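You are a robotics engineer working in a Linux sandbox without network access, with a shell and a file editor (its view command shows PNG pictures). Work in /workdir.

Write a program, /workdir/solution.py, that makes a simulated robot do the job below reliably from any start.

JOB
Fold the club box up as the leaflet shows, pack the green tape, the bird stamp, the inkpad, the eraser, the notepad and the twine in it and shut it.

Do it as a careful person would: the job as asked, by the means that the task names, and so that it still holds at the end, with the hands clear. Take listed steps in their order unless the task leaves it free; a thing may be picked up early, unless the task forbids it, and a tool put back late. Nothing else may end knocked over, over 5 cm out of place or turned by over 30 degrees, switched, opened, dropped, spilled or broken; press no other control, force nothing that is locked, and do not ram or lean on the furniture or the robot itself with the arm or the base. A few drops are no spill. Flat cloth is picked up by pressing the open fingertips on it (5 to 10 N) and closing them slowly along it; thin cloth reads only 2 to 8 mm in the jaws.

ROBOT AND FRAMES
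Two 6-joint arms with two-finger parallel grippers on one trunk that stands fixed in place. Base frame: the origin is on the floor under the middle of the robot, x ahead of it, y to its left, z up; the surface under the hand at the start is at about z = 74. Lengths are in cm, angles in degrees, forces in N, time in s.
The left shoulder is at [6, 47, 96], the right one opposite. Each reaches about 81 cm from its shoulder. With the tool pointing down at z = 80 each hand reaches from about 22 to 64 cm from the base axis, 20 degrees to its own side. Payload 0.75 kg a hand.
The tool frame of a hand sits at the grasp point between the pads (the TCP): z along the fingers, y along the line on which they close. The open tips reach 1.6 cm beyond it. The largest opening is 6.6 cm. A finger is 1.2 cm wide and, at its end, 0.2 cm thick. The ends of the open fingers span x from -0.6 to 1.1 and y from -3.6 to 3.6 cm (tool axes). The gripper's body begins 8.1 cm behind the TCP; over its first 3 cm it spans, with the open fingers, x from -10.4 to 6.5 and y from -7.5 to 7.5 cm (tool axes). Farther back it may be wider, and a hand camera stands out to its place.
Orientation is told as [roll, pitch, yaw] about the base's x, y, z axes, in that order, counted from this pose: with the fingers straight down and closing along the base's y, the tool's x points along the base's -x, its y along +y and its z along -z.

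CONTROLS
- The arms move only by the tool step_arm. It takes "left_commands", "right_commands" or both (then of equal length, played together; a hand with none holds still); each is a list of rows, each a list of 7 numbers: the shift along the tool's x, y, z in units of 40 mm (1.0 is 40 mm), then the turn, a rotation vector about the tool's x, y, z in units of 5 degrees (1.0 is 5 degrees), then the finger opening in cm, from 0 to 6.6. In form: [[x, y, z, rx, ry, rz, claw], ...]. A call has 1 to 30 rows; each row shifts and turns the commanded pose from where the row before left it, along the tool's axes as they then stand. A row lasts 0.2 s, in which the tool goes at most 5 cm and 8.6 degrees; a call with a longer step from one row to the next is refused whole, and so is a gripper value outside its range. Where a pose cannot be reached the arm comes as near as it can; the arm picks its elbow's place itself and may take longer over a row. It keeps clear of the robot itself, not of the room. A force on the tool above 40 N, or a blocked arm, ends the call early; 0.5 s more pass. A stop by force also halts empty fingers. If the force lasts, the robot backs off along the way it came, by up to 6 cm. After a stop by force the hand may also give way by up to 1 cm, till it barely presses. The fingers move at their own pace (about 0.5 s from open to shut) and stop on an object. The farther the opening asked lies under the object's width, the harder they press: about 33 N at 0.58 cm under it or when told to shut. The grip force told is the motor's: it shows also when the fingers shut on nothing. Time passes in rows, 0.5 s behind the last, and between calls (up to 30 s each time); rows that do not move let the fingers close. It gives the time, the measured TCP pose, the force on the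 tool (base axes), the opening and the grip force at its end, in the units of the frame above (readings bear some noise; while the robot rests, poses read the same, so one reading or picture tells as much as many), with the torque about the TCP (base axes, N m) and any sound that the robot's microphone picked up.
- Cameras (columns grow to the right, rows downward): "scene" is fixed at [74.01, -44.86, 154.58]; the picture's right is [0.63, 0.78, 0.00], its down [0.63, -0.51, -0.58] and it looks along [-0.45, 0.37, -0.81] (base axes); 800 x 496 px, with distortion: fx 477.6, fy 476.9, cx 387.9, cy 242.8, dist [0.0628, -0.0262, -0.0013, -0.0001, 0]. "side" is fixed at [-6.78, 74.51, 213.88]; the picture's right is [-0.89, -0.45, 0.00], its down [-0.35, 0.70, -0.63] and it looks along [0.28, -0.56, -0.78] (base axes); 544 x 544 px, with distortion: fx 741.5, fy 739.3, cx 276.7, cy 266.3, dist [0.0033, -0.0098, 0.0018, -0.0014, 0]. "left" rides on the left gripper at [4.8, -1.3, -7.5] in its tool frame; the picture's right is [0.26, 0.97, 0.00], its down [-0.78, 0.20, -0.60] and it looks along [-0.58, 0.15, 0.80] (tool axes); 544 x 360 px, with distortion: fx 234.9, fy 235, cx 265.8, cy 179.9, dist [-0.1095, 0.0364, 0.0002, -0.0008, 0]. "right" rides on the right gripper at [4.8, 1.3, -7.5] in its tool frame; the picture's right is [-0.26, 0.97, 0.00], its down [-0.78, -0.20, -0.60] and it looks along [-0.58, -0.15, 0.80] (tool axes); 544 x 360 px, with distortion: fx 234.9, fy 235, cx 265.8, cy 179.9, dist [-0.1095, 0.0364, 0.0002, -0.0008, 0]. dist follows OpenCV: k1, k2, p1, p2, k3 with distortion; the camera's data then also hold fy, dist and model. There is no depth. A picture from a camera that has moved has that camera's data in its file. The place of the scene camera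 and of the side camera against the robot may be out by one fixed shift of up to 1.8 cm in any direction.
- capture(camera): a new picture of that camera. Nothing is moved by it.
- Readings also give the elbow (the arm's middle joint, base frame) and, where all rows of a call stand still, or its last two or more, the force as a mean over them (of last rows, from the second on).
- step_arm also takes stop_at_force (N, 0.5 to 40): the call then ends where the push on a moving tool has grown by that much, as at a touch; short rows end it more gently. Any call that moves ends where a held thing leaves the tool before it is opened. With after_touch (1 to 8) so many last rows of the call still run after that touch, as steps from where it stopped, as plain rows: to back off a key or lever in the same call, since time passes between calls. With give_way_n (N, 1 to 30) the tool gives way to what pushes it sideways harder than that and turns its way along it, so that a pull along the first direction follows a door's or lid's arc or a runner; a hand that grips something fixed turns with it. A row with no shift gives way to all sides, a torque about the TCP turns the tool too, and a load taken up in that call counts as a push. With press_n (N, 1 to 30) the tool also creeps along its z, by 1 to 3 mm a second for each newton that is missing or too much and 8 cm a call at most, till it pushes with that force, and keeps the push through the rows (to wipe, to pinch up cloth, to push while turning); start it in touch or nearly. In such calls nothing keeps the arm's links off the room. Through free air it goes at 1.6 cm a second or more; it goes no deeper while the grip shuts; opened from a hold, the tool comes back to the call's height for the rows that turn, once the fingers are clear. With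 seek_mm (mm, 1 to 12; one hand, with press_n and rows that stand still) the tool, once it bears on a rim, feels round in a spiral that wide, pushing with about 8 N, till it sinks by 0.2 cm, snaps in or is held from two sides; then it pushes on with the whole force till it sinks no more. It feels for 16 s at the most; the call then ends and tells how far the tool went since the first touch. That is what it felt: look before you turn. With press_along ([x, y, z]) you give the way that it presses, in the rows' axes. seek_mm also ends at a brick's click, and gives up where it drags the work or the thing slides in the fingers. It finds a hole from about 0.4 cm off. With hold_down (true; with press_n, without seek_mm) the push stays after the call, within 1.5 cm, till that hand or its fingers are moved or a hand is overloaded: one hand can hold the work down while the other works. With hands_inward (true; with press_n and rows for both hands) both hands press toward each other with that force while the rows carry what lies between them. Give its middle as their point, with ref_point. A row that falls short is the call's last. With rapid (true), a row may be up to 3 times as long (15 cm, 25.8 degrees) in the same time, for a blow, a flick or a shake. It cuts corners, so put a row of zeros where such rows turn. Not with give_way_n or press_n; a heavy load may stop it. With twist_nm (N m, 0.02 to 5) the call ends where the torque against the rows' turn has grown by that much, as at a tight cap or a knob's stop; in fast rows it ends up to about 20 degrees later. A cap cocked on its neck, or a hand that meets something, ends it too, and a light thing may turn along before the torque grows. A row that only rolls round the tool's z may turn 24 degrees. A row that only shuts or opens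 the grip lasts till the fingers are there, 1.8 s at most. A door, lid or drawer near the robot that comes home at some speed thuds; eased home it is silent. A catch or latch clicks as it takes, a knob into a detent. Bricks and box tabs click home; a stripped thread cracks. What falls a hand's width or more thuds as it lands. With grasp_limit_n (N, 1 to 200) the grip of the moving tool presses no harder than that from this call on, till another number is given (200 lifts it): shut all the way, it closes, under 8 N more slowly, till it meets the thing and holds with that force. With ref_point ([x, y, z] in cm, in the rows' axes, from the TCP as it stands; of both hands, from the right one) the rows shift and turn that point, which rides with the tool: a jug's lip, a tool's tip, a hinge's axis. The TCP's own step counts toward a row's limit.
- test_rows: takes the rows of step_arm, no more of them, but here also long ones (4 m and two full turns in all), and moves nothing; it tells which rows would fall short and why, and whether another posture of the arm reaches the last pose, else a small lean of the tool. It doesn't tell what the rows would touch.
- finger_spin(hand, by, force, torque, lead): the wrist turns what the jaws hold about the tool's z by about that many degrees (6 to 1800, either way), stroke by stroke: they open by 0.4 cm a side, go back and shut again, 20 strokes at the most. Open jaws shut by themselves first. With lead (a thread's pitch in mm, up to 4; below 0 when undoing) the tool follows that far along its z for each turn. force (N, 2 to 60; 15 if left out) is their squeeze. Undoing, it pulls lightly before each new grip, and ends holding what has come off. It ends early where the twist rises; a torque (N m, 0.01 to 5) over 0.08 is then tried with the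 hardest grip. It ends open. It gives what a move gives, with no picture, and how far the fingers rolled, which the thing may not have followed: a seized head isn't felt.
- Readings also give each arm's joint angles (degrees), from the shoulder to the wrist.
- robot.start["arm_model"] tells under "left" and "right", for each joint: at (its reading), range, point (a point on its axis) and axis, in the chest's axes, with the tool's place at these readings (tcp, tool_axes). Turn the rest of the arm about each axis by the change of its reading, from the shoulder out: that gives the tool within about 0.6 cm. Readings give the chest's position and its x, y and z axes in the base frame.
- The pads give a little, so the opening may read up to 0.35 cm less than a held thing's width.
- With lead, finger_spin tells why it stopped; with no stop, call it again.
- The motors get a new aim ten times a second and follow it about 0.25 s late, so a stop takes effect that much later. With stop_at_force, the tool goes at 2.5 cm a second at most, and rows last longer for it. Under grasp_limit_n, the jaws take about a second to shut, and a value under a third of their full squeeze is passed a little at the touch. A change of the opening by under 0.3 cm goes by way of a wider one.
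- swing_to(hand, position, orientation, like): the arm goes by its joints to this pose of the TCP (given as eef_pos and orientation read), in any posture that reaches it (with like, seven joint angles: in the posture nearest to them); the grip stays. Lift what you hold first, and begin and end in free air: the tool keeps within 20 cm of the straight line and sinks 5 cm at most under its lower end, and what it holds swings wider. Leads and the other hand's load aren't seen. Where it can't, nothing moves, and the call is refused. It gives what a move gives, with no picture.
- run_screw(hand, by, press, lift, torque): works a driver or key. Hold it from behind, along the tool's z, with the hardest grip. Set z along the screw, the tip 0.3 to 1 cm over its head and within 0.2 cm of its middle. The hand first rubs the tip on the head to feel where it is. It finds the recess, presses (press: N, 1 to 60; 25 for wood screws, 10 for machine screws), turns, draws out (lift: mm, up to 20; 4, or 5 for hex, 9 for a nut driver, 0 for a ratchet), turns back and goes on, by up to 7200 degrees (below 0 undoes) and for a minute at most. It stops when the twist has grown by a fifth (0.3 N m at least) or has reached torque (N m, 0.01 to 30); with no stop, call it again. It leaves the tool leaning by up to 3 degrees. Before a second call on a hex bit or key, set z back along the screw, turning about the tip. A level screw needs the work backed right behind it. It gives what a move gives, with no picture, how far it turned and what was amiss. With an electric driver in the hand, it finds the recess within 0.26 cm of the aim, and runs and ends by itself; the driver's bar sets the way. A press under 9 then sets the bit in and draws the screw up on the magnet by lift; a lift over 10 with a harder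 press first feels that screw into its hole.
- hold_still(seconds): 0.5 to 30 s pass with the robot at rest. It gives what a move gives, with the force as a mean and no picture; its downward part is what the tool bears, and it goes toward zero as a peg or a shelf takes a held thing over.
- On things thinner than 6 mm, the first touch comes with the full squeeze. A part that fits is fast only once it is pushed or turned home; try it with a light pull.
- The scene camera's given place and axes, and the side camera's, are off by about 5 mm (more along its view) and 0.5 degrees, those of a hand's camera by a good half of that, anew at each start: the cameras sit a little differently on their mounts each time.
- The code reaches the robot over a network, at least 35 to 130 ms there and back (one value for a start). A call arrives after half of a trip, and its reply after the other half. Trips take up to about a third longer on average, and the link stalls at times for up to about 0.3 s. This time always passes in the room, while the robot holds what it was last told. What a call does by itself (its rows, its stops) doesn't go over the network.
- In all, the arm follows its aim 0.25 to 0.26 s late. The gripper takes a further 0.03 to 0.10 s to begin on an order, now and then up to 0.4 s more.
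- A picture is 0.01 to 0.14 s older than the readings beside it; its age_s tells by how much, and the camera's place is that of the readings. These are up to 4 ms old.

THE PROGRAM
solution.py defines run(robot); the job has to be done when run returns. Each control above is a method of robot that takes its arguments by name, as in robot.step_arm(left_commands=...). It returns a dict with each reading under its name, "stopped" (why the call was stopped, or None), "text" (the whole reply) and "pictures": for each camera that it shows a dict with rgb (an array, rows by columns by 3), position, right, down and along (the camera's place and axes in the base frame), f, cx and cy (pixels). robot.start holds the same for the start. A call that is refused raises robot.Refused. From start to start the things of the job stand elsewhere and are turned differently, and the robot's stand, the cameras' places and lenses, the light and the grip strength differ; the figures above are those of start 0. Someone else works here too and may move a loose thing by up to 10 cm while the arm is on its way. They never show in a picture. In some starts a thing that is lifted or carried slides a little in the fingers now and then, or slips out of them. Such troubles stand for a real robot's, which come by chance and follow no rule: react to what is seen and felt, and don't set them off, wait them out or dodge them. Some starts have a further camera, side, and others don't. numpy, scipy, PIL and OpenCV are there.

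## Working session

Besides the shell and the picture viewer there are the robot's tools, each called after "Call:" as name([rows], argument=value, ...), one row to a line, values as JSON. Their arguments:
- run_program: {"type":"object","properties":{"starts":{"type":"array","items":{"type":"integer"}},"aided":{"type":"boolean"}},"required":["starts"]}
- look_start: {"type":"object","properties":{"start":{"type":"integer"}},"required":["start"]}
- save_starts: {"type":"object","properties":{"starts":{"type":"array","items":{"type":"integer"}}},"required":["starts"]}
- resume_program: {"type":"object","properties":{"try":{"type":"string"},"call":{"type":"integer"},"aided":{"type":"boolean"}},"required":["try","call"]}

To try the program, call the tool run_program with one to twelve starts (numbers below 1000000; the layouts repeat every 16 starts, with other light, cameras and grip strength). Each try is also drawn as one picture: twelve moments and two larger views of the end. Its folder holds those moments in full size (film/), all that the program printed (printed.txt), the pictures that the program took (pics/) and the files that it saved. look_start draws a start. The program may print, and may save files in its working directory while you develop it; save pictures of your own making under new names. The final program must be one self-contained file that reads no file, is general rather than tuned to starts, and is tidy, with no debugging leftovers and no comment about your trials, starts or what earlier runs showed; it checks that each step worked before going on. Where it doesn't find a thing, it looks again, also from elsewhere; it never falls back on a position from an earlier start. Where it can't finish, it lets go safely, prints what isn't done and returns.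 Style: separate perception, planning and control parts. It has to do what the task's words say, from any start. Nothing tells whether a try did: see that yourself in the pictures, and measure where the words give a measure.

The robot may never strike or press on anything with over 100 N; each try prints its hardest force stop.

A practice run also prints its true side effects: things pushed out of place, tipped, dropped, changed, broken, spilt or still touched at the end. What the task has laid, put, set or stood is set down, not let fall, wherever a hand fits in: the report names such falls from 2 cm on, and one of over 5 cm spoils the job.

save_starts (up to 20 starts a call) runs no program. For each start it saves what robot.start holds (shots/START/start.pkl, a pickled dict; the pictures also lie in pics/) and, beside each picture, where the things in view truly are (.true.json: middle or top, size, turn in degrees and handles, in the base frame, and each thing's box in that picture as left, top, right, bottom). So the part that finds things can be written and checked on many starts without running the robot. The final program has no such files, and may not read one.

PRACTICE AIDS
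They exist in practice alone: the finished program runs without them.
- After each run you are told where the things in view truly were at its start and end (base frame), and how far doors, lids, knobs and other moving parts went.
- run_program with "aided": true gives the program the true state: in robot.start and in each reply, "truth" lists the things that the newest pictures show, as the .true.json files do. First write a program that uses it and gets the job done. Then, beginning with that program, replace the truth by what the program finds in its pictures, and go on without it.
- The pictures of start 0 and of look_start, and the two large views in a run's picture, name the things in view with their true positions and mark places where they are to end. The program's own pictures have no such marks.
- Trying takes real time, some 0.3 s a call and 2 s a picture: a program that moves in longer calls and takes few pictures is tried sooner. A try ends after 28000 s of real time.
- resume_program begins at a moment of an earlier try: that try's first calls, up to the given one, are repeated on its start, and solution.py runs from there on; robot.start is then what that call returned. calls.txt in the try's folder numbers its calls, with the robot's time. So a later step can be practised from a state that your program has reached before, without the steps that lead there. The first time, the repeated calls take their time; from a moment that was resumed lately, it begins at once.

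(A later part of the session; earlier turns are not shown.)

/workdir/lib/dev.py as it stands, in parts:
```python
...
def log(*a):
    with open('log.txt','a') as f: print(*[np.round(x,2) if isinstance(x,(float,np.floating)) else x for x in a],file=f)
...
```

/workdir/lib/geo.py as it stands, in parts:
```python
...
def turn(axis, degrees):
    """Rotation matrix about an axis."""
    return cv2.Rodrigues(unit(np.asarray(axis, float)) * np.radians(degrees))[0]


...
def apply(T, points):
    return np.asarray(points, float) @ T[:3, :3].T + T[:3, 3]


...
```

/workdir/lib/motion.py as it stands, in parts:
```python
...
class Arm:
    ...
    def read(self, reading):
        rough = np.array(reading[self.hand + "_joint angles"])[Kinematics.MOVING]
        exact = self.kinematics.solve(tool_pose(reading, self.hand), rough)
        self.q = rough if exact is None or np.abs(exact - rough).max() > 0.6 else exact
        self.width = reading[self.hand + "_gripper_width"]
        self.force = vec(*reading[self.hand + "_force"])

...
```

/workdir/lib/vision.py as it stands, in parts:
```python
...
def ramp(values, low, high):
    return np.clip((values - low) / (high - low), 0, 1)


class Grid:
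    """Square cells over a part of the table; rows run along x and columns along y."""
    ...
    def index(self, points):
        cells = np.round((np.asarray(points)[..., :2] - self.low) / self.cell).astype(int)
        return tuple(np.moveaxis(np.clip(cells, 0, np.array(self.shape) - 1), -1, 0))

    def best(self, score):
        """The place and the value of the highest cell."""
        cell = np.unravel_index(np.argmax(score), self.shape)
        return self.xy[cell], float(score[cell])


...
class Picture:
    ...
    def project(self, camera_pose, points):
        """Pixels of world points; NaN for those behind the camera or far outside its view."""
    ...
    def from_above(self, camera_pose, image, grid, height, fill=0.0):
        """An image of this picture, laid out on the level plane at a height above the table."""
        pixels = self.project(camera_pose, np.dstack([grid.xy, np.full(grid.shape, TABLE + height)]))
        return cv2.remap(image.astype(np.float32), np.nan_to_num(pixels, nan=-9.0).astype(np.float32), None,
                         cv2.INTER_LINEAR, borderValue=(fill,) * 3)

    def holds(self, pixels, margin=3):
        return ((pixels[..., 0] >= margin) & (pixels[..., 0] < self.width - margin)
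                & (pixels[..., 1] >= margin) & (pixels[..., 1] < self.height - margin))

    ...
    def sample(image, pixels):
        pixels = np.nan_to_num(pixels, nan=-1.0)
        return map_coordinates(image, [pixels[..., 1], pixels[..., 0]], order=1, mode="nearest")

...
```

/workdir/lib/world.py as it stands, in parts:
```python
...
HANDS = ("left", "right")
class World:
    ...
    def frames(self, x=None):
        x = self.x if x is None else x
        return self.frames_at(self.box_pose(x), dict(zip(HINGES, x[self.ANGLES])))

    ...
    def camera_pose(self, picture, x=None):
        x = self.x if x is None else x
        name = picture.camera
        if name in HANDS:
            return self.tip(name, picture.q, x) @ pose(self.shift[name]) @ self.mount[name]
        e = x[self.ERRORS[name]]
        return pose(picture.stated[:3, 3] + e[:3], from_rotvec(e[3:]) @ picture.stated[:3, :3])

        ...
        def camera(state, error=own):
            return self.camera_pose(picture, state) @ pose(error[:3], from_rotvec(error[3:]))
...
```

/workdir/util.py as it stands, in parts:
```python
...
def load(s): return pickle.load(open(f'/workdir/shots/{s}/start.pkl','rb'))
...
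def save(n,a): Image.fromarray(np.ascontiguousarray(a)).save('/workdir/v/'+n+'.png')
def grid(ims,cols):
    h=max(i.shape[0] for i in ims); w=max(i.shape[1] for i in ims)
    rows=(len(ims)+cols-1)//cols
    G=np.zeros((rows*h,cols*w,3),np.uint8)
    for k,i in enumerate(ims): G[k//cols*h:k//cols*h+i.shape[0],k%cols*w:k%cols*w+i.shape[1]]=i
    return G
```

View /workdir/v/a.png

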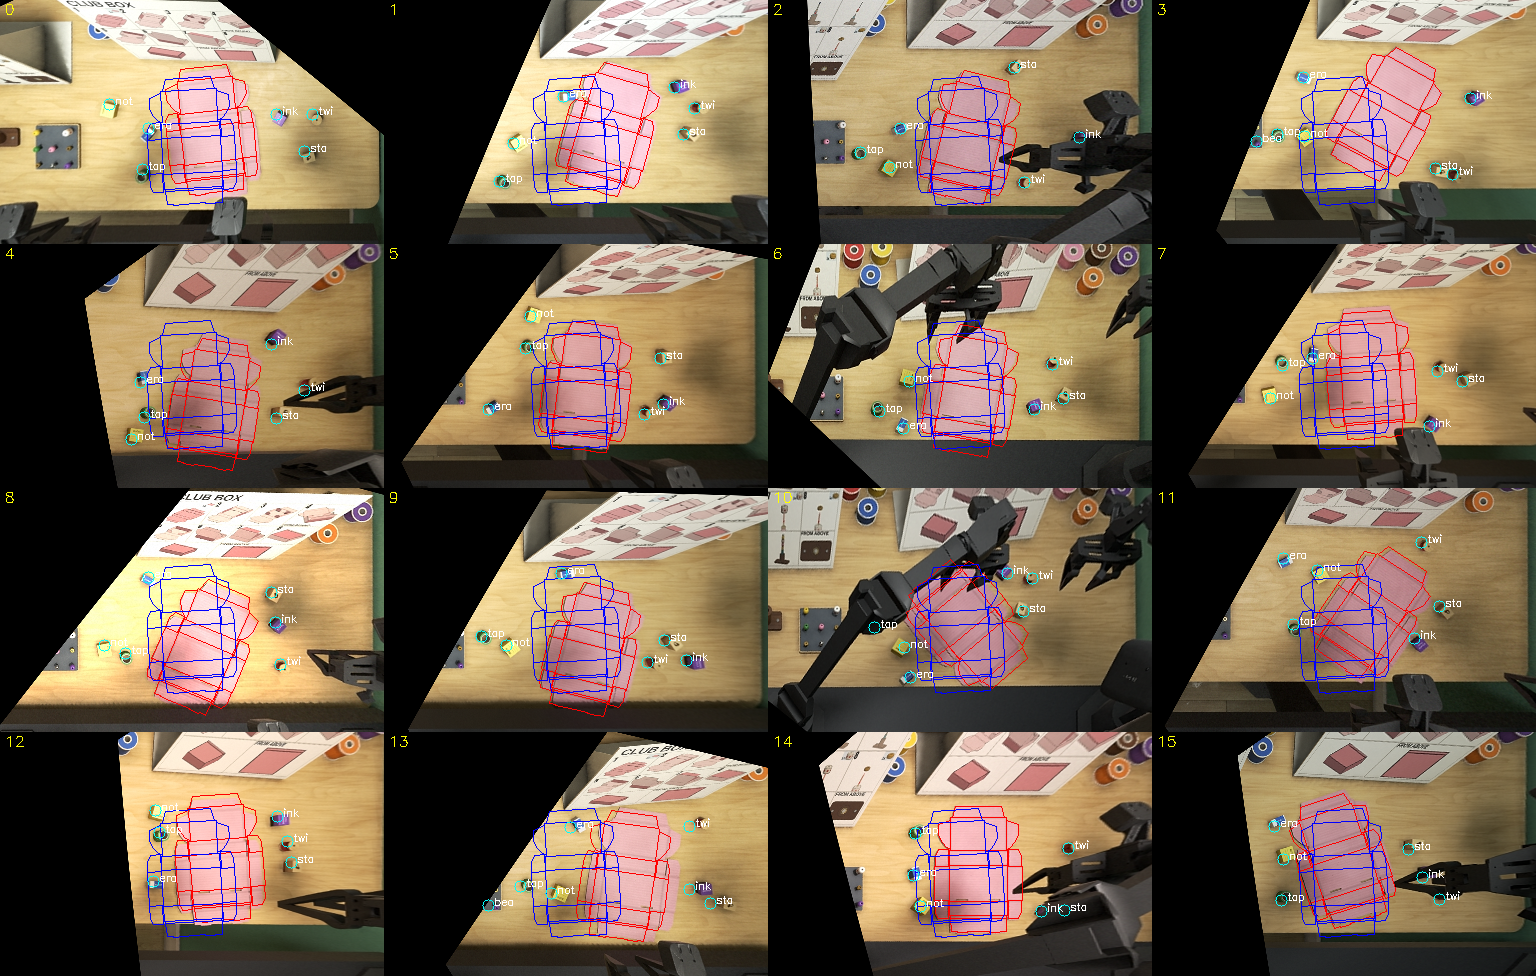

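```bash
cd /workdir && cat > t21.py <<'E'
import sys; sys.path[:0]=['lib']
from util import *
from dev import *
ims=[]
for s in (16,17,23,24,26,29):
    W,pics,close,T=pickle.load(open('data/survey%d.pk'%s,'rb'))
    for n,p in close:
        c=vec(*T[n]['centre']); u=p.project(W.camera_pose(p),c[None])[0]
        if not np.isfinite(u).all(): u=vec(100,100)
        d=np.linalg.norm(W.camera_pose(p)[:3,3]-c); r=int(3.6*235/d)
        a=cv2.getRectSubPix(p.rgb,(2*r,2*r),(float(u[0]),float(u[1])))
        ims.append(cv2.resize(a,(128,128),interpolation=cv2.INTER_CUBIC)[::-1,::-1])
save('a',grid(ims,12))
E
python3 t21.py
```

```text
(no output)
```

View /workdir/v/a.png

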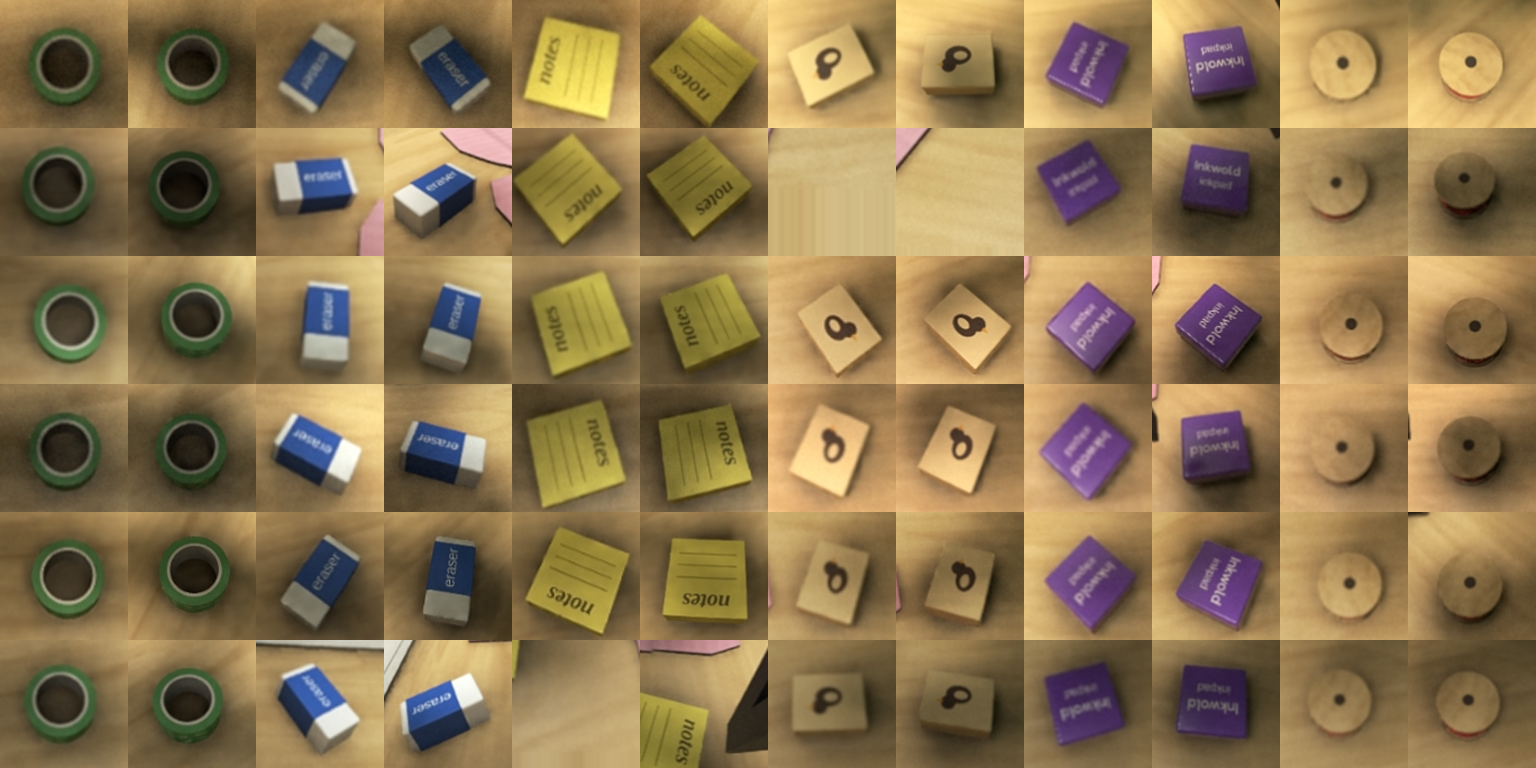

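```bash
cd /workdir && cat > t22.py <<'E'
import sys; sys.path[:0]=['lib']
from util import *
from dev import *
import collections
D=collections.defaultdict(list)
for s in (16,17,23,24,26,29):
    W,pics,close,T=pickle.load(open('data/survey%d.pk'%s,'rb'))
    for p in pics+[p for n,p in close]:
        cam=W.camera_pose(p)
        for n,rr in (('green tape',(1.58,)),('eraser',(.4,.7)),('notepad',(.5,1.2)),('inkpad',(.5,1.1)),('bird stamp',(1.1,)),('twine',(.9,))):
            if (s,n) in ((17,'bird stamp'),(29,'notepad')): continue
            c=vec(*T[n]['centre']); c[2]=74+T[n]['size'][2]
            P=np.array([c+r*turn(Z,a)@X for r in rr for a in range(0,360,20)]); u=p.project(cam,P)
            if not p.holds(u).all(): continue
            D[n,s,p.camera in HANDS].append([np.median(p.sample(im,u)) for im in (p.warm,p.cool,p.light,p.glare)])
for n in ('green tape','eraser','notepad','inkpad','bird stamp','twine'):
    print(n)
    for s in (16,17,23,24,26,29):
        print('  ',s,*['%s..%s'%(np.percentile(D[n,s,h],25,axis=0),np.percentile(D[n,s,h],75,axis=0)) for h in (True,False) if D[n,s,h]])
E
python3 t22.py
```

```text
green tape
   16 [-0.4  -0.11  4.06  0.  ]..[-0.31 -0.01  4.66  0.  ] [-0.25 -0.03  4.64  0.  ]..[-0.2   0.05  5.13  0.  ]
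   17 [-0.21 -0.01  3.67  0.  ]..[-0.14  0.06  4.26  0.  ] [-0.17  0.02  3.47  0.  ]..[-0.14  0.3   4.83  0.  ]
   23 [-0.16 -0.02  4.7   0.  ]..[-0.13  0.02  5.06  0.  ] [-0.33 -0.11  4.32  0.  ]..[-0.15  0.06  5.37  0.1 ]
   24 [-0.39 -0.06  4.17  0.  ]..[-0.23  0.05  4.88  0.  ] [-0.36 -0.03  4.81  0.  ]..[-0.26  0.    5.01  0.  ]
   26 [-0.23 -0.06  3.83  0.  ]..[-0.11  0.05  5.04  0.  ] [-0.29 -0.06  4.55  0.  ]..[-0.26 -0.04  4.92  0.  ]
   29 [-0.42 -0.09  3.6   0.  ]..[-0.1   0.17  4.57  0.  ] [-0.42 -0.03  4.81  0.  ]..[-0.31  0.04  4.98  0.  ]
eraser
   16 [-0.44  0.6   3.84  0.  ]..[-0.23  0.82  4.95  0.  ] [-0.36  0.69  4.86  0.  ]..[-0.34  0.73  5.12  0.  ]
   17 [-0.47  0.77  4.79  0.  ]..[-0.39  0.82  5.    0.  ] [-0.41  0.71  4.9   0.  ]..[-0.36  0.77  4.99  0.  ]
   23 [-0.5   0.7   4.38  0.  ]..[-0.34  0.86  5.    0.  ] [-0.47  0.42  4.81  0.  ]..[-0.28  0.84  5.24  0.  ]
   24 [-0.41  0.7   4.66  0.  ]..[-0.34  0.78  5.09  0.  ] [-0.44  0.77  4.87  0.  ]..[-0.43  0.81  4.91  0.  ]
   26 [-0.5   0.51  3.75  0.  ]..[-0.25  0.83  4.01  0.  ] [-0.52  0.79  4.74  0.  ]..[-0.44  0.88  4.91  0.  ]
   29 [-0.46  0.26  3.42  0.  ]..[-0.16  0.82  4.94  0.  ] [-0.48  0.77  4.91  0.  ]..[-0.41  0.84  4.96  0.  ]
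notepad
   16 [-0.17 -0.3   5.08  0.  ]..[-0.07  0.01  5.4   1.  ] [-0.16 -0.28  5.25  0.56]..[-0.12  0.01  5.4   0.98]
   17 [-0.11 -0.37  4.06  0.  ]..[-0.04 -0.11  5.21  0.05] [-0.13 -0.28  4.39  0.06]..[-0.09  0.14  5.28  0.94]
   23 [-0.1  -0.35  3.95  0.  ]..[-0.03  0.14  5.16  0.  ] [-0.14 -0.16  5.04  0.25]..[-0.09  0.23  5.35  1.  ]
   24 [-0.11 -0.41  4.67  0.  ]..[-0.06 -0.33  5.16  0.  ] [-0.11 -0.38  5.09  0.  ]..[-0.1  -0.34  5.17  0.04]
   26 [-0.07 -0.39  3.54  0.  ]..[-0.01  0.09  4.93  0.  ] [-0.16 -0.35  5.16  0.11]..[-0.09 -0.09  5.36  0.84]
   29
inkpad
   16 [0.09 0.68 4.79 0.  ]..[0.15 0.91 5.13 0.  ] [-0.14  0.35  4.16  0.  ]..[0.18 0.85 4.86 0.  ]
   17 [0.11 0.76 4.63 0.  ]..[0.15 0.91 4.99 0.  ] [-0.08  0.48  4.81  0.  ]..[0.13 0.82 5.39 0.  ]
   23 [0.01 0.53 4.34 0.  ]..[0.16 0.92 4.96 0.  ] [0.17 0.7  4.98 0.  ]..[0.21 0.89 5.38 0.09]
   24 [0.07 0.76 4.61 0.  ]..[0.12 0.89 4.94 0.  ] [0.12 0.86 4.5  0.  ]..[0.17 0.95 4.8  0.  ]
   26 [0.1  0.38 3.97 0.  ]..[0.15 0.91 4.98 0.  ] [0.03 0.64 4.59 0.  ]..[0.19 0.9  4.97 0.  ]
   29 [-0.05  0.27  3.9   0.  ]..[0.13 0.92 4.54 0.  ] [0.13 0.89 4.64 0.  ]..[0.14 0.91 4.72 0.  ]
bird stamp
   16 [-0.04  0.04  4.05  0.  ]..[-0.02  0.2   5.18  0.03] [-0.17 -0.01  3.9   0.  ]..[-0.    0.32  4.99  0.  ]
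   17
   23 [-0.04  0.03  4.86  0.  ]..[-0.01  0.08  5.11  0.  ] [ 0.01 -0.05  4.84  0.  ]..[0.03 0.01 5.27 0.41]
   24 [-0.08  0.04  5.25  0.04]..[-0.04  0.05  5.33  1.  ] [-0.05  0.05  4.78  0.  ]..[-0.04  0.11  5.22  0.  ]
   26 [-0.07  0.07  4.79  0.  ]..[-0.02  0.16  5.26  0.01] [-0.05  0.09  4.31  0.  ]..[-0.03  0.11  5.26  0.  ]
   29 [-0.05  0.03  3.98  0.  ]..[-0.02  0.19  4.67  0.  ] [-0.04  0.02  4.59  0.  ]..[-0.01  0.09  4.85  0.  ]
twine
   16 [-0.02 -0.01  4.84  0.  ]..[0.01 0.   5.13 0.  ] [-0.12 -0.06  4.22  0.  ]..[0.05 0.25 4.9  0.  ]
   17 [-0.01 -0.01  4.43  0.  ]..[0.01 0.02 5.02 0.  ] [ 0.   -0.02  4.8   0.  ]..[0.02 0.   5.09 0.  ]
   23 [-0.03 -0.    4.78  0.  ]..[0.02 0.01 5.25 0.06] [ 0.01 -0.07  4.9   0.  ]..[ 0.05 -0.01  5.28  0.65]
   24 [-0.01  0.01  4.39  0.  ]..[0.01 0.03 5.04 0.  ] [ 0.   -0.01  4.86  0.  ]..[ 0.02 -0.    4.99  0.  ]
   26 [-0.03 -0.01  4.65  0.  ]..[0.01 0.04 5.14 0.  ] [-0.01 -0.02  5.09  0.  ]..[ 0.   -0.01  5.16  0.  ]
   29 [-0.02 -0.    4.7   0.  ]..[0.   0.01 5.01 0.  ] [-0.04 -0.02  4.3   0.  ]..[0.   0.18 5.11 0.  ]
```

```bash
cd /workdir && cat > lib/things.py <<'E'
from world import *

# ---------------------------------------------------------------------------------------------
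# Perception: the things to pack, and what stands on the table
# ---------------------------------------------------------------------------------------------


def ring(grid, inner, outer):
    """A mask of the cells between two radii."""
    n = int(outer / grid.cell)
    radius = grid.cell * np.hypot(*np.mgrid[-n:n + 1, -n:n + 1])
    return ((radius >= inner) & (radius <= outer)).astype(np.uint8)


def ring_mean(image, grid, inner, outer):
    mask = ring(grid, inner, outer)
    return cv2.filter2D(image, -1, mask / np.float32(mask.sum()), borderType=cv2.BORDER_REPLICATE)


def bare(picture):
    """Where a picture shows the table's wood or the card."""
    wood = (np.abs(picture.warm - 0.15 * picture.glare * -1) < 0.09 + 0.1 * picture.glare) & (np.abs(picture.cool) < 0.13)
    card = (picture.pink > 0) & (picture.cool < 0.6) & (picture.warm < 0.3)
    return ((wood | card) & (picture.light > np.log(30))).astype(np.float32)


COLOURS = {
    "green": lambda p: ramp(-p.warm - 0.7 * np.abs(p.cool), 0.05, 0.12) * (1 - p.glare),
    "blue": lambda p: ramp(p.cool, 0.5, 0.65) * ramp(-p.warm, 0.2, 0.3),
    "yellow": lambda p: ramp(-p.cool, 0.1, 0.22) * ramp(-p.warm, -0.02, 0.04),
    "purple": lambda p: ramp(p.cool, 0.45, 0.62) * ramp(p.warm, -0.12, -0.02),
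    "wood": lambda p: ramp(-np.abs(p.warm + 0.1 * p.glare), -0.22, -0.14) * ramp(-np.abs(p.cool), -0.3, -0.2),
}


class Thing:
    """A thing to pack. Its top has a colour between two radii, or else is wooden with a dark mark."""

    def __init__(self, name, size, is_round, colour, radii):
        self.name, self.size, self.is_round, self.colour, self.radii = name, vec(*size), is_round, colour, radii
        self.radius = self.size[0] / 2 if is_round else np.hypot(*size[:2]) / 2
        self.place, self.yaw = None, 0.0

    def likeness(self, picture, camera_pose, grid):
        """For each cell how much it looks like this thing's middle, and how clear the view of it is."""
        def above(image, fill=0.0):
            return picture.from_above(camera_pose, image, grid, self.size[2], fill)
        colour, (inner, outer) = above(COLOURS[self.colour](picture)), self.radii
        if self.colour == "wood":
            light = cv2.GaussianBlur(above(picture.light), (0, 0), 0.08 / grid.cell)
            rim = cv2.erode(light, ring(grid, outer, outer + 0.3))
            score = ramp(rim - ring_mean(light, grid, 0, inner), 0.0, 0.25) * ring_mean(colour, grid, outer, outer + 0.4) ** 2
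        else:
            score = ring_mean(colour, grid, inner, outer) - 2 * ring_mean(colour, grid, self.radius + 0.9, self.radius + 1.6)
            score -= ring_mean(colour, grid, 0, inner - 0.4) if inner else 0
        clear = ring_mean(above(bare(picture)), grid, self.radius + 0.6, self.radius + 1.6)
        return np.maximum(score, 0), ramp(clear, 0.3, 0.7)


def make_things():
    return [Thing("green tape", (3.6, 3.6, 1.8), True, "green", (1.35, 1.8)),
            Thing("eraser", (4.2, 2.2, 1.6), False, "blue", (0, 1.0)),
            Thing("notepad", (4.0, 4.0, 1.6), False, "yellow", (0, 1.9)),
            Thing("inkpad", (3.3, 3.3, 1.9), False, "purple", (0, 1.6)),
            Thing("bird stamp", (3.6, 2.8, 2.0), False, "wood", (0.65, 1.0)),
            Thing("twine", (3.2, 3.2, 2.0), True, "wood", (0.22, 0.55))]


SEARCH_GRID = Grid((12, -62), (76, 46), 0.16)


def search_thing(world, thing, pictures, grid=SEARCH_GRID):
    """How much each cell looks like the thing's place, over all pictures."""
    votes, weights = 0.0, 0.4
    for picture in pictures:
        score, clear = thing.likeness(picture, world.camera_pose(picture), grid)
        slack = 0.4 if picture.camera in HANDS else 0.7
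        weight = clear * (1.0 if picture.camera in HANDS else 0.5)
        votes, weights = votes + weight * cv2.dilate(score, ring(grid, 0, slack)), weights + weight
    return cv2.GaussianBlur(votes / weights, (0, 0), 0.3 / grid.cell)
E
cat > t23.py <<'E'
import sys; sys.path[:0]=['lib']
from util import *
from dev import *
from things import *
import glob
G=SEARCH_GRID
for f in sorted(glob.glob('data/survey*.pk')):
    W,pics,close,T=pickle.load(open(f,'rb')); t0=time.time(); out=[]; taken=np.zeros(G.shape,bool)
    for th in make_things():
        S=search_thing(W,th,pics)*~taken; xy,v=G.best(S); c=vec(*T[th.name]['centre'][:2])
        near=np.linalg.norm(G.xy-xy,axis=2)<3; taken|=np.linalg.norm(G.xy-xy,axis=2)<th.radius+.5
        xy2,v2=G.best(S*~near)
        out.append('%s %.1f %.2f/%.2f@%d,%d'%(th.name.split()[-1][:3],np.linalg.norm(xy-c),v,v2,*xy2))
    print(f[11:-3],'%.0fs'%(time.time()-t0),' | '.join(out))
E
python3 t23.py
```

```text
16 13s tap 0.2 0.80/0.11@41,40 | era 0.5 0.90/0.36@71,20 | not 0.8 0.29/0.18@18,-40 | ink 0.8 0.89/0.32@34,31 | sta 0.3 0.43/0.28@75,-46 | twi 0.1 0.66/0.22@74,-46
17 11s tap 0.3 0.60/0.12@41,36 | era 0.2 0.92/0.39@72,15 | not 0.2 0.57/0.18@41,12 | ink 0.6 0.78/0.31@34,26 | sta 9.2 0.64/0.11@50,-42 | twi 0.5 0.57/0.26@75,-51
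23 10s tap 0.6 0.74/0.12@41,35 | era 0.6 0.88/0.54@71,15 | not 0.4 0.30/0.18@43,11 | ink 0.1 0.79/0.31@34,25 | sta 0.6 0.65/0.27@75,45 | twi 0.7 0.62/0.22@12,14
24 11s tap 0.3 0.82/0.13@33,41 | era 0.5 0.68/0.38@67,20 | not 0.2 0.90/0.19@33,18 | ink 0.6 0.83/0.43@74,-54 | sta 0.2 0.72/0.27@71,-46 | twi 0.3 0.78/0.14@71,-46
26 10s tap 0.5 0.81/0.13@38,41 | era 0.4 0.88/0.57@71,20 | not 0.7 0.50/0.24@39,22 | ink 1.1 0.67/0.32@34,31 | sta 0.3 0.58/0.28@74,-47 | twi 0.6 0.64/0.28@19,8
29 9s tap 0.1 0.68/0.11@33,32 | era 0.3 0.80/0.58@67,10 | not 5.6 0.90/0.13@34,31 | ink 0.6 0.87/0.25@29,21 | sta 0.5 0.76/0.27@71,-56 | twi 0.4 0.60/0.15@75,-52
```

```bash
cd /workdir && python3 - <<'E'
s=open('lib/things.py').read()
s=s.replace('''(np.abs(picture.warm - 0.15 * picture.glare * -1) < 0.09 + 0.1 * picture.glare) & (np.abs(picture.cool) < 0.13)''','''(np.abs(picture.warm + 0.05 * picture.glare) < 0.09) & (np.abs(picture.cool) < 0.13)''')
s=s.replace('''        return np.maximum(score, 0), ramp(clear, 0.3, 0.7)''','''        return np.maximum(score, 0), ramp(clear, 0.3, 0.7) * (1 - 0.8 * ring_mean(above(picture.glare), grid, 0, 1.5))''')
s+='''

def height_map(world, pictures):
    """How high something may stand on each cell: a view of bare table shows the way to it to be empty."""
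    views = [(p, world.camera_pose(p), cv2.erode(bare(p), np.ones((3, 3), np.uint8))) for p in pictures]
    heights = np.full(TABLE_GRID.shape, 40.0, np.float32)
    for height in (30, 24, 20, 16, 13, 10, 8, 6, 4.5, 3, 2, 1, 0):
        heights[sum(p.from_above(camera_pose, image, TABLE_GRID, height) for p, camera_pose, image in views) > 0.9] = height
    return cv2.medianBlur(heights, 3)
'''
open('lib/things.py','w').write(s)
E
cat > t24.py <<'E'
import sys; sys.path[:0]=['lib']
from util import *
from dev import *
from things import *
import glob
ims=[]
for f in sorted(glob.glob('data/survey*.pk')):
    W,pics,close,T=pickle.load(open(f,'rb')); t0=time.time()
    H=height_map(W,pics); print(time.time()-t0)
    im=cv2.applyColorMap(np.uint8(np.sqrt(H/40)*255),cv2.COLORMAP_JET)[::-1,::-1,::-1]
    ims.append(cv2.resize(np.ascontiguousarray(im),None,fx=1.9,fy=1.9,interpolation=cv2.INTER_NEAREST))
save('a',grid(ims,3))
E
python3 t24.py
```

```text
0.8500516414642334
0.8811266422271729
0.9102389812469482
0.8990118503570557
0.8839831352233887
0.8798503875732422
```

View /workdir/v/a.png

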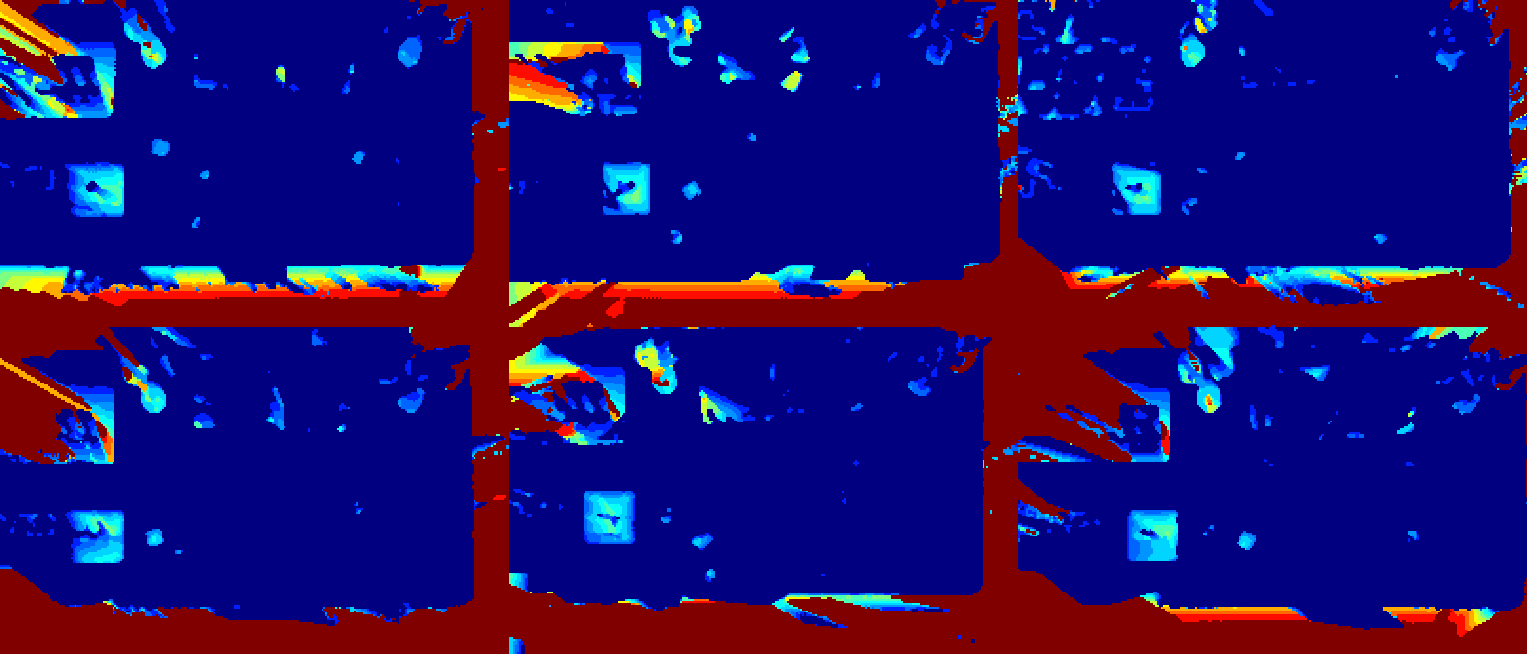

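```bash
cd /workdir && python3 - <<'E'
s=open('lib/things.py').read()
a=s.index('def bare(picture):'); b=s.index('COLOURS = {')
s=s[:a]+'''def bare_wood(picture):
    return (np.abs(picture.warm + 0.05 * picture.glare) < 0.09) & (np.abs(picture.cool) < 0.13) & (picture.light > np.log(30))


def bare_card(picture):
    return (picture.pink > 0) & (picture.cool < 0.6) & (picture.warm < 0.3) & (picture.light > np.log(30))


'''+s[b:]
s=s.replace('above(bare(picture))','above(bare_wood(picture) | bare_card(picture))')
a=s.index('def height_map')
s=s[:a]+'''def footprint(frames, grid=TABLE_GRID):
    """The cells over which the box lies."""
    cells = np.zeros(grid.shape, np.uint8)
    for name, frame in frames.items():
        cv2.fillPoly(cells, [np.stack(grid.index(apply(frame, OUTLINES[name]))[::-1], 1).astype(np.int32)], 1)
    return cells > 0


def distance_to(cells, grid=TABLE_GRID):
    return distance_transform_edt(~cells) * grid.cell


def height_map(world, pictures):
    """How high something may stand on each cell: a view of bare table shows the way to it to be empty."""
    views = [(p, world.camera_pose(p), cv2.erode(bare_wood(p) * p.lit, np.ones((5, 5), np.uint8))) for p in pictures]
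    heights = np.full(TABLE_GRID.shape, 40.0, np.float32)
    for height in (30, 24, 20, 16, 13, 10, 8, 6, 4.5, 3, 2, 1, 0):
        heights[sum(p.from_above(camera_pose, image, TABLE_GRID, height) for p, camera_pose, image in views) > 0.9] = height
    heights[distance_to(footprint(world.frames())) < 1.6] = 0
    return cv2.medianBlur(heights, 3)
'''
s=s.replace('from world import *','from scipy.ndimage import distance_transform_edt\nfrom world import *')
open('lib/things.py','w').write(s)
E
python3 t24.py >/dev/null; python3 t23.py
```

```text
16 16s tap 0.2 0.80/0.11@41,40 | era 0.7 0.90/0.36@71,20 | not 0.4 0.45/0.18@18,-40 | ink 0.8 0.89/0.32@34,31 | sta 0.3 0.40/0.28@75,-46 | twi 0.1 0.65/0.23@74,-46
17 11s tap 0.3 0.60/0.12@41,36 | era 0.2 0.92/0.40@72,15 | not 0.4 0.51/0.25@41,12 | ink 0.6 0.79/0.31@34,26 | sta 9.2 0.64/0.11@50,-42 | twi 0.5 0.57/0.26@75,-51
23 12s tap 0.6 0.75/0.12@41,35 | era 0.6 0.88/0.56@71,15 | not 0.6 0.24/0.18@43,11 | ink 0.2 0.79/0.31@34,25 | sta 0.6 0.66/0.24@75,45 | twi 0.7 0.62/0.22@12,14
24 11s tap 0.3 0.82/0.13@33,41 | era 0.5 0.68/0.39@67,20 | not 0.1 0.89/0.16@40,41 | ink 0.6 0.83/0.43@74,-54 | sta 0.2 0.69/0.26@71,-46 | twi 0.3 0.78/0.14@71,-46
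26 12s tap 0.5 0.81/0.13@38,41 | era 0.4 0.88/0.57@71,20 | not 0.7 0.55/0.24@39,22 | ink 1.1 0.67/0.32@34,31 | sta 0.3 0.57/0.28@74,-47 | twi 0.6 0.64/0.28@19,8
29 12s tap 0.1 0.68/0.11@33,32 | era 0.5 0.80/0.58@67,10 | not 5.6 0.89/0.13@34,31 | ink 0.6 0.87/0.25@29,21 | sta 0.5 0.76/0.27@71,-56 | twi 0.4 0.60/0.15@75,-52
```

View /workdir/v/a.png

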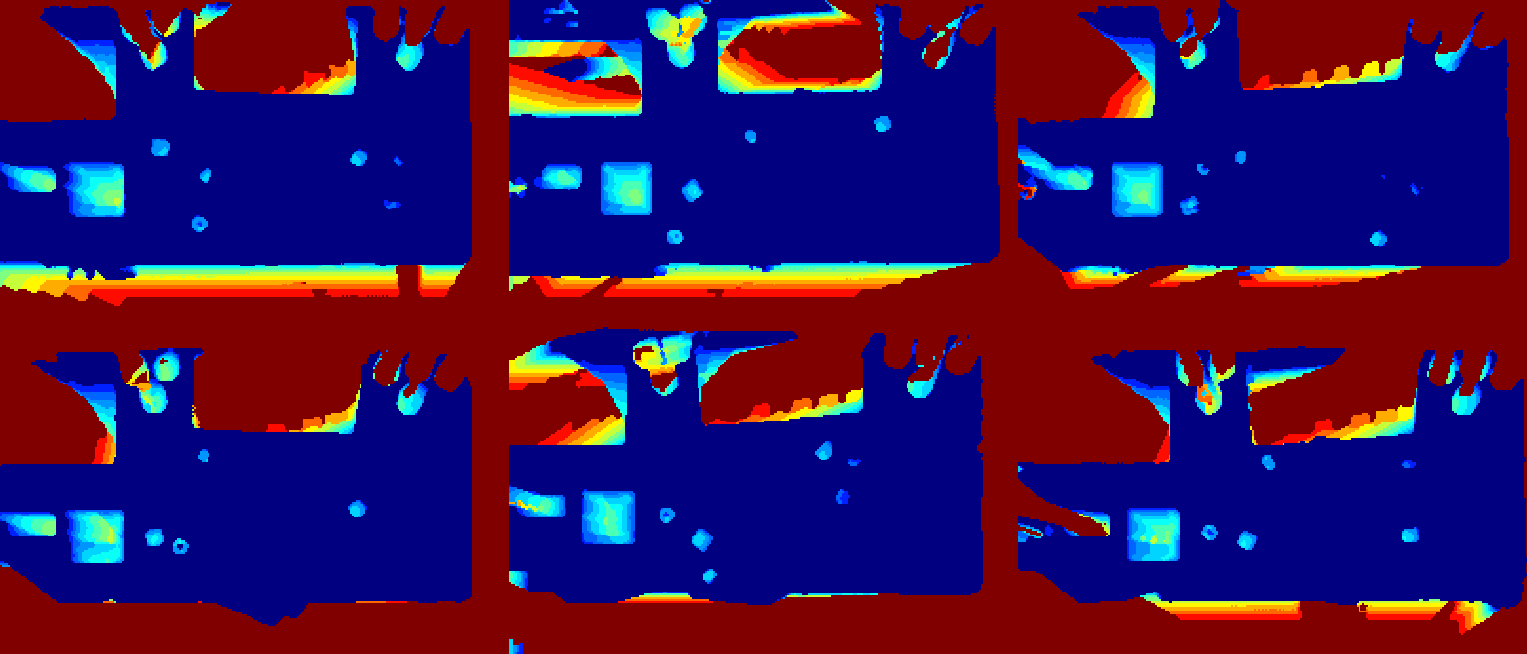

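```bash
cd /workdir && python3 - <<'E'
s=open('lib/things.py').read()
s=s.replace("votes + weight * cv2.dilate(score, ring(grid, 0, slack))","votes + weight * cv2.dilate(score, ring(grid, 0, slack)) ** 2")
s=s.replace("return cv2.GaussianBlur(votes / weights, (0, 0), 0.3 / grid.cell)","return np.sqrt(cv2.GaussianBlur(votes / weights, (0, 0), 0.3 / grid.cell))")
s=s.replace('''

def make_things():''','''
    def outline(self, count=40):
        """Points round the top, and the outward normals there."""
        if self.is_round:
            normals = np.array([turn(Z, a)[:2, 0] for a in np.linspace(0, 360, count, endpoint=False)])
            return normals * self.radius, normals
        normals = np.repeat([(1, 0), (0, 1), (-1, 0), (0, -1)], count // 4, 0)
        along = np.tile(np.linspace(-0.85, 0.85, count // 4), 4)[:, None] * normals[:, ::-1]
        return (normals + along) * self.size[:2] / 2, normals

    def fit_outline(self, picture, camera_pose, near):
        """The place and turn, close to near, at which the top's outline lies best on edges, and the share that does."""
        grid, reach = Grid(near - 4.5, near + 4.5, 0.05), 16
        views = [cv2.GaussianBlur(picture.from_above(camera_pose, image, grid, self.size[2]), (0, 0), 1.2)
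                 for image in (picture.light, picture.warm, picture.cool)]
        slopes = np.array([np.gradient(view, grid.cell) for view in views])
        likeness = self.likeness(picture, camera_pose, grid)[0]
        i, j = grid.index(near)
        window = np.s_[i - reach:i + reach + 1, j - reach:j + reach + 1]
        points, normals = self.outline()
        fits = []
        for yaw in [0] if self.is_round else np.arange(0, 180, 2.0):
            R = turn(Z, yaw)[:2, :2]
            share = 0.0
            for (a, b), normal in zip(np.round(points @ R.T / grid.cell).astype(int), normals @ R.T):
                part = slopes[:, :, i + a - reach:i + a + reach + 1, j + b - reach:j + b + reach + 1]
                across, along = (np.linalg.norm(part[:, 0] * n[0] + part[:, 1] * n[1], axis=0) for n in (normal, (-normal[1], normal[0])))
                share = share + np.tanh(np.maximum(across - along, 0) / 0.7) / len(points)
            score = share + 0.5 * likeness[window]
            cell = np.unravel_index(np.argmax(score), score.shape)
            fits.append((score[cell], grid.xy[window][cell], yaw, share[cell]))
        return max(fits, key=lambda fit: fit[0])[1:]


def make_things():''')
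open('lib/things.py','w').write(s)
E
cat > t25.py <<'E'
import sys; sys.path[:0]=['lib']
from util import *
from dev import *
from things import *
import glob
for f in sorted(glob.glob('data/survey*.pk')):
    W,pics,close,T=pickle.load(open(f,'rb')); t0=time.time(); out=[]; TH={t.name:t for t in make_things()}
    for n,p in close:
        th=TH[n]; c=vec(*T[n]['centre'][:2]); G=Grid(c-13,c+13,.1); cam=W.camera_pose(p)
        s,cl=th.likeness(p,cam,G); S=cv2.GaussianBlur(s*cl,(0,0),2); xy,v=G.best(S); v2=G.best(S*(np.linalg.norm(G.xy-xy,axis=2)>3))[1]
        xy2,yaw,share=th.fit_outline(p,cam,xy); m=180 if th.size[0]!=th.size[1] else 90
        out.append('%s %.1f/%.1f %.1f %s%s s%.1f'%(n.split()[-1][:3],v,v2,np.linalg.norm(xy-c),np.round(xy2-c,1),'' if th.is_round else ' y%.0f'%((yaw-T[n]['yaw']+m/2)%m-m/2),share))
    print(f[11:-3],'%.0fs'%(time.time()-t0),' | '.join(out))
E
python3 t25.py; python3 t23.py
```

```text
16 2s tap 0.7/0.0 0.2 [-0.2 -0. ] s1.0 | tap 0.7/0.0 0.2 [-0.   0.1] s1.0 | era 0.9/0.0 0.7 [-0.2  0.1] y0 s0.9 | era 0.8/0.0 0.7 [-0.1  0.3] y2 s1.0 | not 0.9/0.0 0.2 [-0.2  0.1] y-1 s1.0 | not 0.7/0.0 0.1 [-0.1  0.3] y-1 s1.0 | sta 0.3/0.1 0.2 [-0.2  0.1] y-1 s0.9 | sta 0.4/0.2 0.2 [-0.1  0.1] y-1 s0.5 | ink 1.0/0.0 0.2 [-0.2  0. ] y0 s1.0 | ink 0.9/0.0 0.1 [-0.  -0.1] y0 s1.0 | twi 0.6/0.0 0.1 [-0.2  0.1] s0.8 | twi 0.6/0.0 0.2 [-0.1  0.2] s0.9
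17 2s tap 0.7/0.0 0.4 [0.3 0.2] s1.0 | tap 0.7/0.0 0.4 [0.4 0.3] s1.0 | era 1.0/0.0 0.1 [0.3 0.3] y1 s0.9 | era 0.9/0.0 0.4 [0.  0.7] y1 s0.9 | not 0.9/0.0 0.4 [0.2 0.5] y-1 s1.0 | not 0.9/0.0 0.4 [0.3 0.3] y-1 s1.0 | sta 0.8/0.5 12.9 [12.4  1.3] y-87 s0.4 | sta 0.3/0.3 9.3 [ 6.1 -7.1] y-9 s0.6 | ink 1.0/0.0 0.6 [0.4 0.4] y1 s1.0 | ink 0.9/0.0 0.5 [0.4 0.2] y1 s1.0 | twi 0.6/0.0 0.4 [0.3 0.3] s0.5 | twi 0.6/0.0 0.5 [0.3 0.4] s0.8
23 3s tap 0.7/0.0 0.3 [-0.3 -0.2] s1.0 | tap 0.7/0.1 0.2 [-0.2 -0.1] s1.0 | era 0.9/0.0 0.4 [-0.3 -0.3] y-3 s0.9 | era 0.9/0.0 0.3 [-0.3 -0.2] y-3 s0.9 | not 0.9/0.3 0.4 [-0.2 -0.2] y-1 s1.0 | not 0.8/0.5 0.3 [-0.1 -0.2] y-1 s1.0 | sta 0.3/0.0 0.8 [-0.7 -0.3] y0 s0.9 | sta 0.4/0.0 0.7 [-0.6 -0.2] y-2 s0.9 | ink 1.0/0.0 0.5 [-0.5 -0.2] y0 s1.0 | ink 0.9/0.0 0.5 [-0.5 -0.2] y0 s1.0 | twi 0.6/0.1 0.6 [-0.5 -0.3] s0.6 | twi 0.6/0.0 0.7 [-0.6 -0.4] s0.8
24 2s tap 0.7/0.0 0.2 [-0.2 -0. ] s1.0 | tap 0.7/0.0 0.2 [-0.1  0.1] s1.0 | era 1.0/0.0 1.1 [-0.4  0.2] y-1 s1.0 | era 1.0/0.6 1.4 [-0.4  0.4] y-1 s0.9 | not 1.0/0.0 0.2 [-0.2  0.1] y-1 s1.0 | not 1.0/0.1 0.2 [-0.2  0.1] y-1 s1.0 | sta 0.2/0.1 0.1 [-0.2  0.1] y1 s1.0 | sta 0.2/0.0 0.0 [-0.2  0.1] y1 s1.0 | ink 1.0/0.0 0.2 [-0.2  0. ] y1 s1.0 | ink 0.9/0.0 0.1 [-0.1 -0.1] y1 s1.0 | twi 0.6/0.0 0.2 [-0.1  0. ] s0.5 | twi 0.6/0.2 0.2 [-0.2  0.1] s0.8
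26 2s tap 0.7/0.0 0.3 [-0.2 -0.2] s1.0 | tap 0.7/0.0 0.1 [-0.1 -0.1] s1.0 | era 0.9/0.0 0.3 [-0.2 -0. ] y0 s1.0 | era 0.8/0.0 0.3 [-0.2  0.1] y-2 s1.0 | not 0.9/0.3 0.3 [-0.2 -0.1] y-1 s1.0 | not 0.9/0.4 0.3 [-0.2 -0. ] y-1 s1.0 | sta 0.4/0.1 0.3 [-0.5 -0.1] y-1 s0.8 | sta 0.4/0.2 0.3 [-0.5 -0.1] y-1 s0.7 | ink 1.0/0.0 0.5 [-0.6 -0.2] y0 s1.0 | ink 0.9/0.0 0.6 [-0.7 -0.1] y-2 s1.0 | twi 0.6/0.1 0.6 [-0.7 -0.3] s0.8 | twi 0.6/0.0 0.7 [-0.6 -0.4] s0.6
29 2s tap 0.7/0.0 0.2 [0.1 0.1] s1.0 | tap 0.7/0.1 0.2 [0.1 0.2] s1.0 | era 1.0/0.0 0.8 [-0.2  0.3] y-1 s0.9 | era 1.0/0.0 1.5 [-0.1  0.7] y5 s0.7 | not 1.0/0.2 5.7 [4.4 3.6] y-9 s1.0 | not 1.0/0.0 3.3 [2.6 2. ] y-5 s1.0 | sta 0.5/0.0 0.3 [-0.1  0.2] y0 s0.9 | sta 0.5/0.0 0.3 [-0.1  0.1] y0 s0.7 | ink 0.9/0.0 0.3 [0.  0.3] y1 s1.0 | ink 0.9/0.0 0.2 [-0.   0.2] y-1 s1.0 | twi 0.6/0.0 0.3 [-0.   0.2] s0.7 | twi 0.6/0.0 0.3 [-0.1  0.3] s0.9
16 14s tap 0.2 0.84/0.14@41,40 | era 0.7 0.93/0.52@71,20 | not 0.4 0.65/0.23@18,-40 | ink 0.8 0.92/0.35@34,31 | sta 0.3 0.62/0.46@75,-46 | twi 0.3 0.78/0.40@74,-46
17 11s tap 0.3 0.66/0.15@41,36 | era 0.2 0.95/0.56@72,15 | not 0.3 0.64/0.29@41,14 | ink 0.6 0.85/0.34@34,26 | sta 9.2 0.79/0.31@31,-62 | twi 0.5 0.73/0.49@75,-51
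23 11s tap 0.5 0.80/0.15@41,35 | era 0.6 0.92/0.67@71,15 | not 0.4 0.32/0.26@43,11 | ink 0.2 0.84/0.33@34,25 | sta 0.6 0.80/0.29@75,45 | twi 0.7 0.78/0.39@12,14
24 11s tap 0.3 0.87/0.15@33,41 | era 0.5 0.80/0.52@67,20 | not 0.1 0.93/0.21@33,18 | ink 0.5 0.88/0.47@74,-54 | sta 0.2 0.80/0.39@71,-46 | twi 0.3 0.87/0.29@71,-46
26 12s tap 0.5 0.84/0.16@38,41 | era 0.6 0.93/0.66@71,20 | not 0.6 0.66/0.32@39,22 | ink 1.2 0.78/0.35@34,31 | sta 0.3 0.75/0.45@74,-47 | twi 0.6 0.77/0.42@19,8
29 11s tap 0.1 0.78/0.15@33,32 | era 0.4 0.88/0.68@67,10 | not 5.6 0.93/0.17@32,4 | ink 0.6 0.92/0.29@35,-38 | sta 0.5 0.86/0.39@71,-56 | twi 0.4 0.74/0.26@75,-52
```

```bash
cd /workdir && python3 - <<'E'
s=open('lib/things.py').read()
s=s.replace('''            light = cv2.GaussianBlur(above(picture.light), (0, 0), 0.08 / grid.cell)
            rim = cv2.erode(light, ring(grid, outer, outer + 0.3))
''','''            light = above(picture.light) - 5
            mean, square = (ring_mean(image, grid, outer, outer + 0.3) for image in (light, light ** 2))
            rim = mean - 1.5 * np.sqrt(np.maximum(square - mean ** 2, 0))
''').replace('"wood", (0.65, 1.0))','"wood", (0.7, 1.05))')
open('lib/things.py','w').write(s)
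E
python3 t25.py | grep -o '\(sta\|twi\) [0-9./]* ' | tr '\n' ' '; python3 t23.py | cut -d'|' -f5-; cat > t26.py <<'E'
import sys; sys.path[:0]=['lib']
from util import *
from dev import *
from things import *
TH={t.name:t for t in make_things()}; ims=[]
for s,n in ((23,'notepad'),(17,'bird stamp')):
    W,pics,close,T=pickle.load(open('data/survey%d.pk'%s,'rb')); c=vec(*T[n]['centre'][:2]); r=6 if s==23 else 15; G=Grid(c-r,c+r,r/64)
    for p in (pics if s==23 else [p for m,p in close if m==n]):
        a=p.from_above(W.camera_pose(p),p.rgb,G,1.6).astype(np.uint8)
        if a.mean()<20: continue
        sc,cl=TH[n].likeness(p,W.camera_pose(p),G); a=np.ascontiguousarray(a[::-1,::-1]); cv2.putText(a,'%s %.1f %.1f'%(p.camera[:3],sc.max(),cl[64,64]),(2,12),0,.45,(255,0,0)); ims.append(a)
save('a',grid(ims,8))
E
python3 t26.py
```

```text
sta 0.6/0.6  sta 0.8/0.6  twi 0.7/0.3  twi 0.7/0.2  sta 0.7/0.6  sta 0.6/0.5  twi 0.7/0.2  twi 0.7/0.3  sta 0.7/0.7  sta 0.6/0.6  twi 0.7/0.6  twi 0.7/0.3  sta 0.5/0.2  sta 0.5/0.1  twi 0.7/0.3  twi 0.7/0.5  sta 0.8/0.7  sta 0.8/0.6  twi 0.7/0.3  twi 0.7/0.2  sta 0.8/0.0  sta 0.8/0.1  twi 0.7/0.1  twi 0.7/0.2   sta 0.3 0.66/0.36@75,-46 | twi 0.1 0.83/0.62@38,37
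 sta 9.3 0.85/0.33@51,-43 | twi 0.5 0.76/0.33@38,36
 sta 0.6 0.84/0.33@41,-35 | twi 0.7 0.80/0.52@37,35
 sta 0.2 0.85/0.36@71,-46 | twi 0.3 0.90/0.40@37,36
 sta 0.3 0.78/0.41@74,-47 | twi 0.6 0.83/0.52@46,43
 sta 0.4 0.89/0.36@71,-56 | twi 0.4 0.81/0.46@38,37
```

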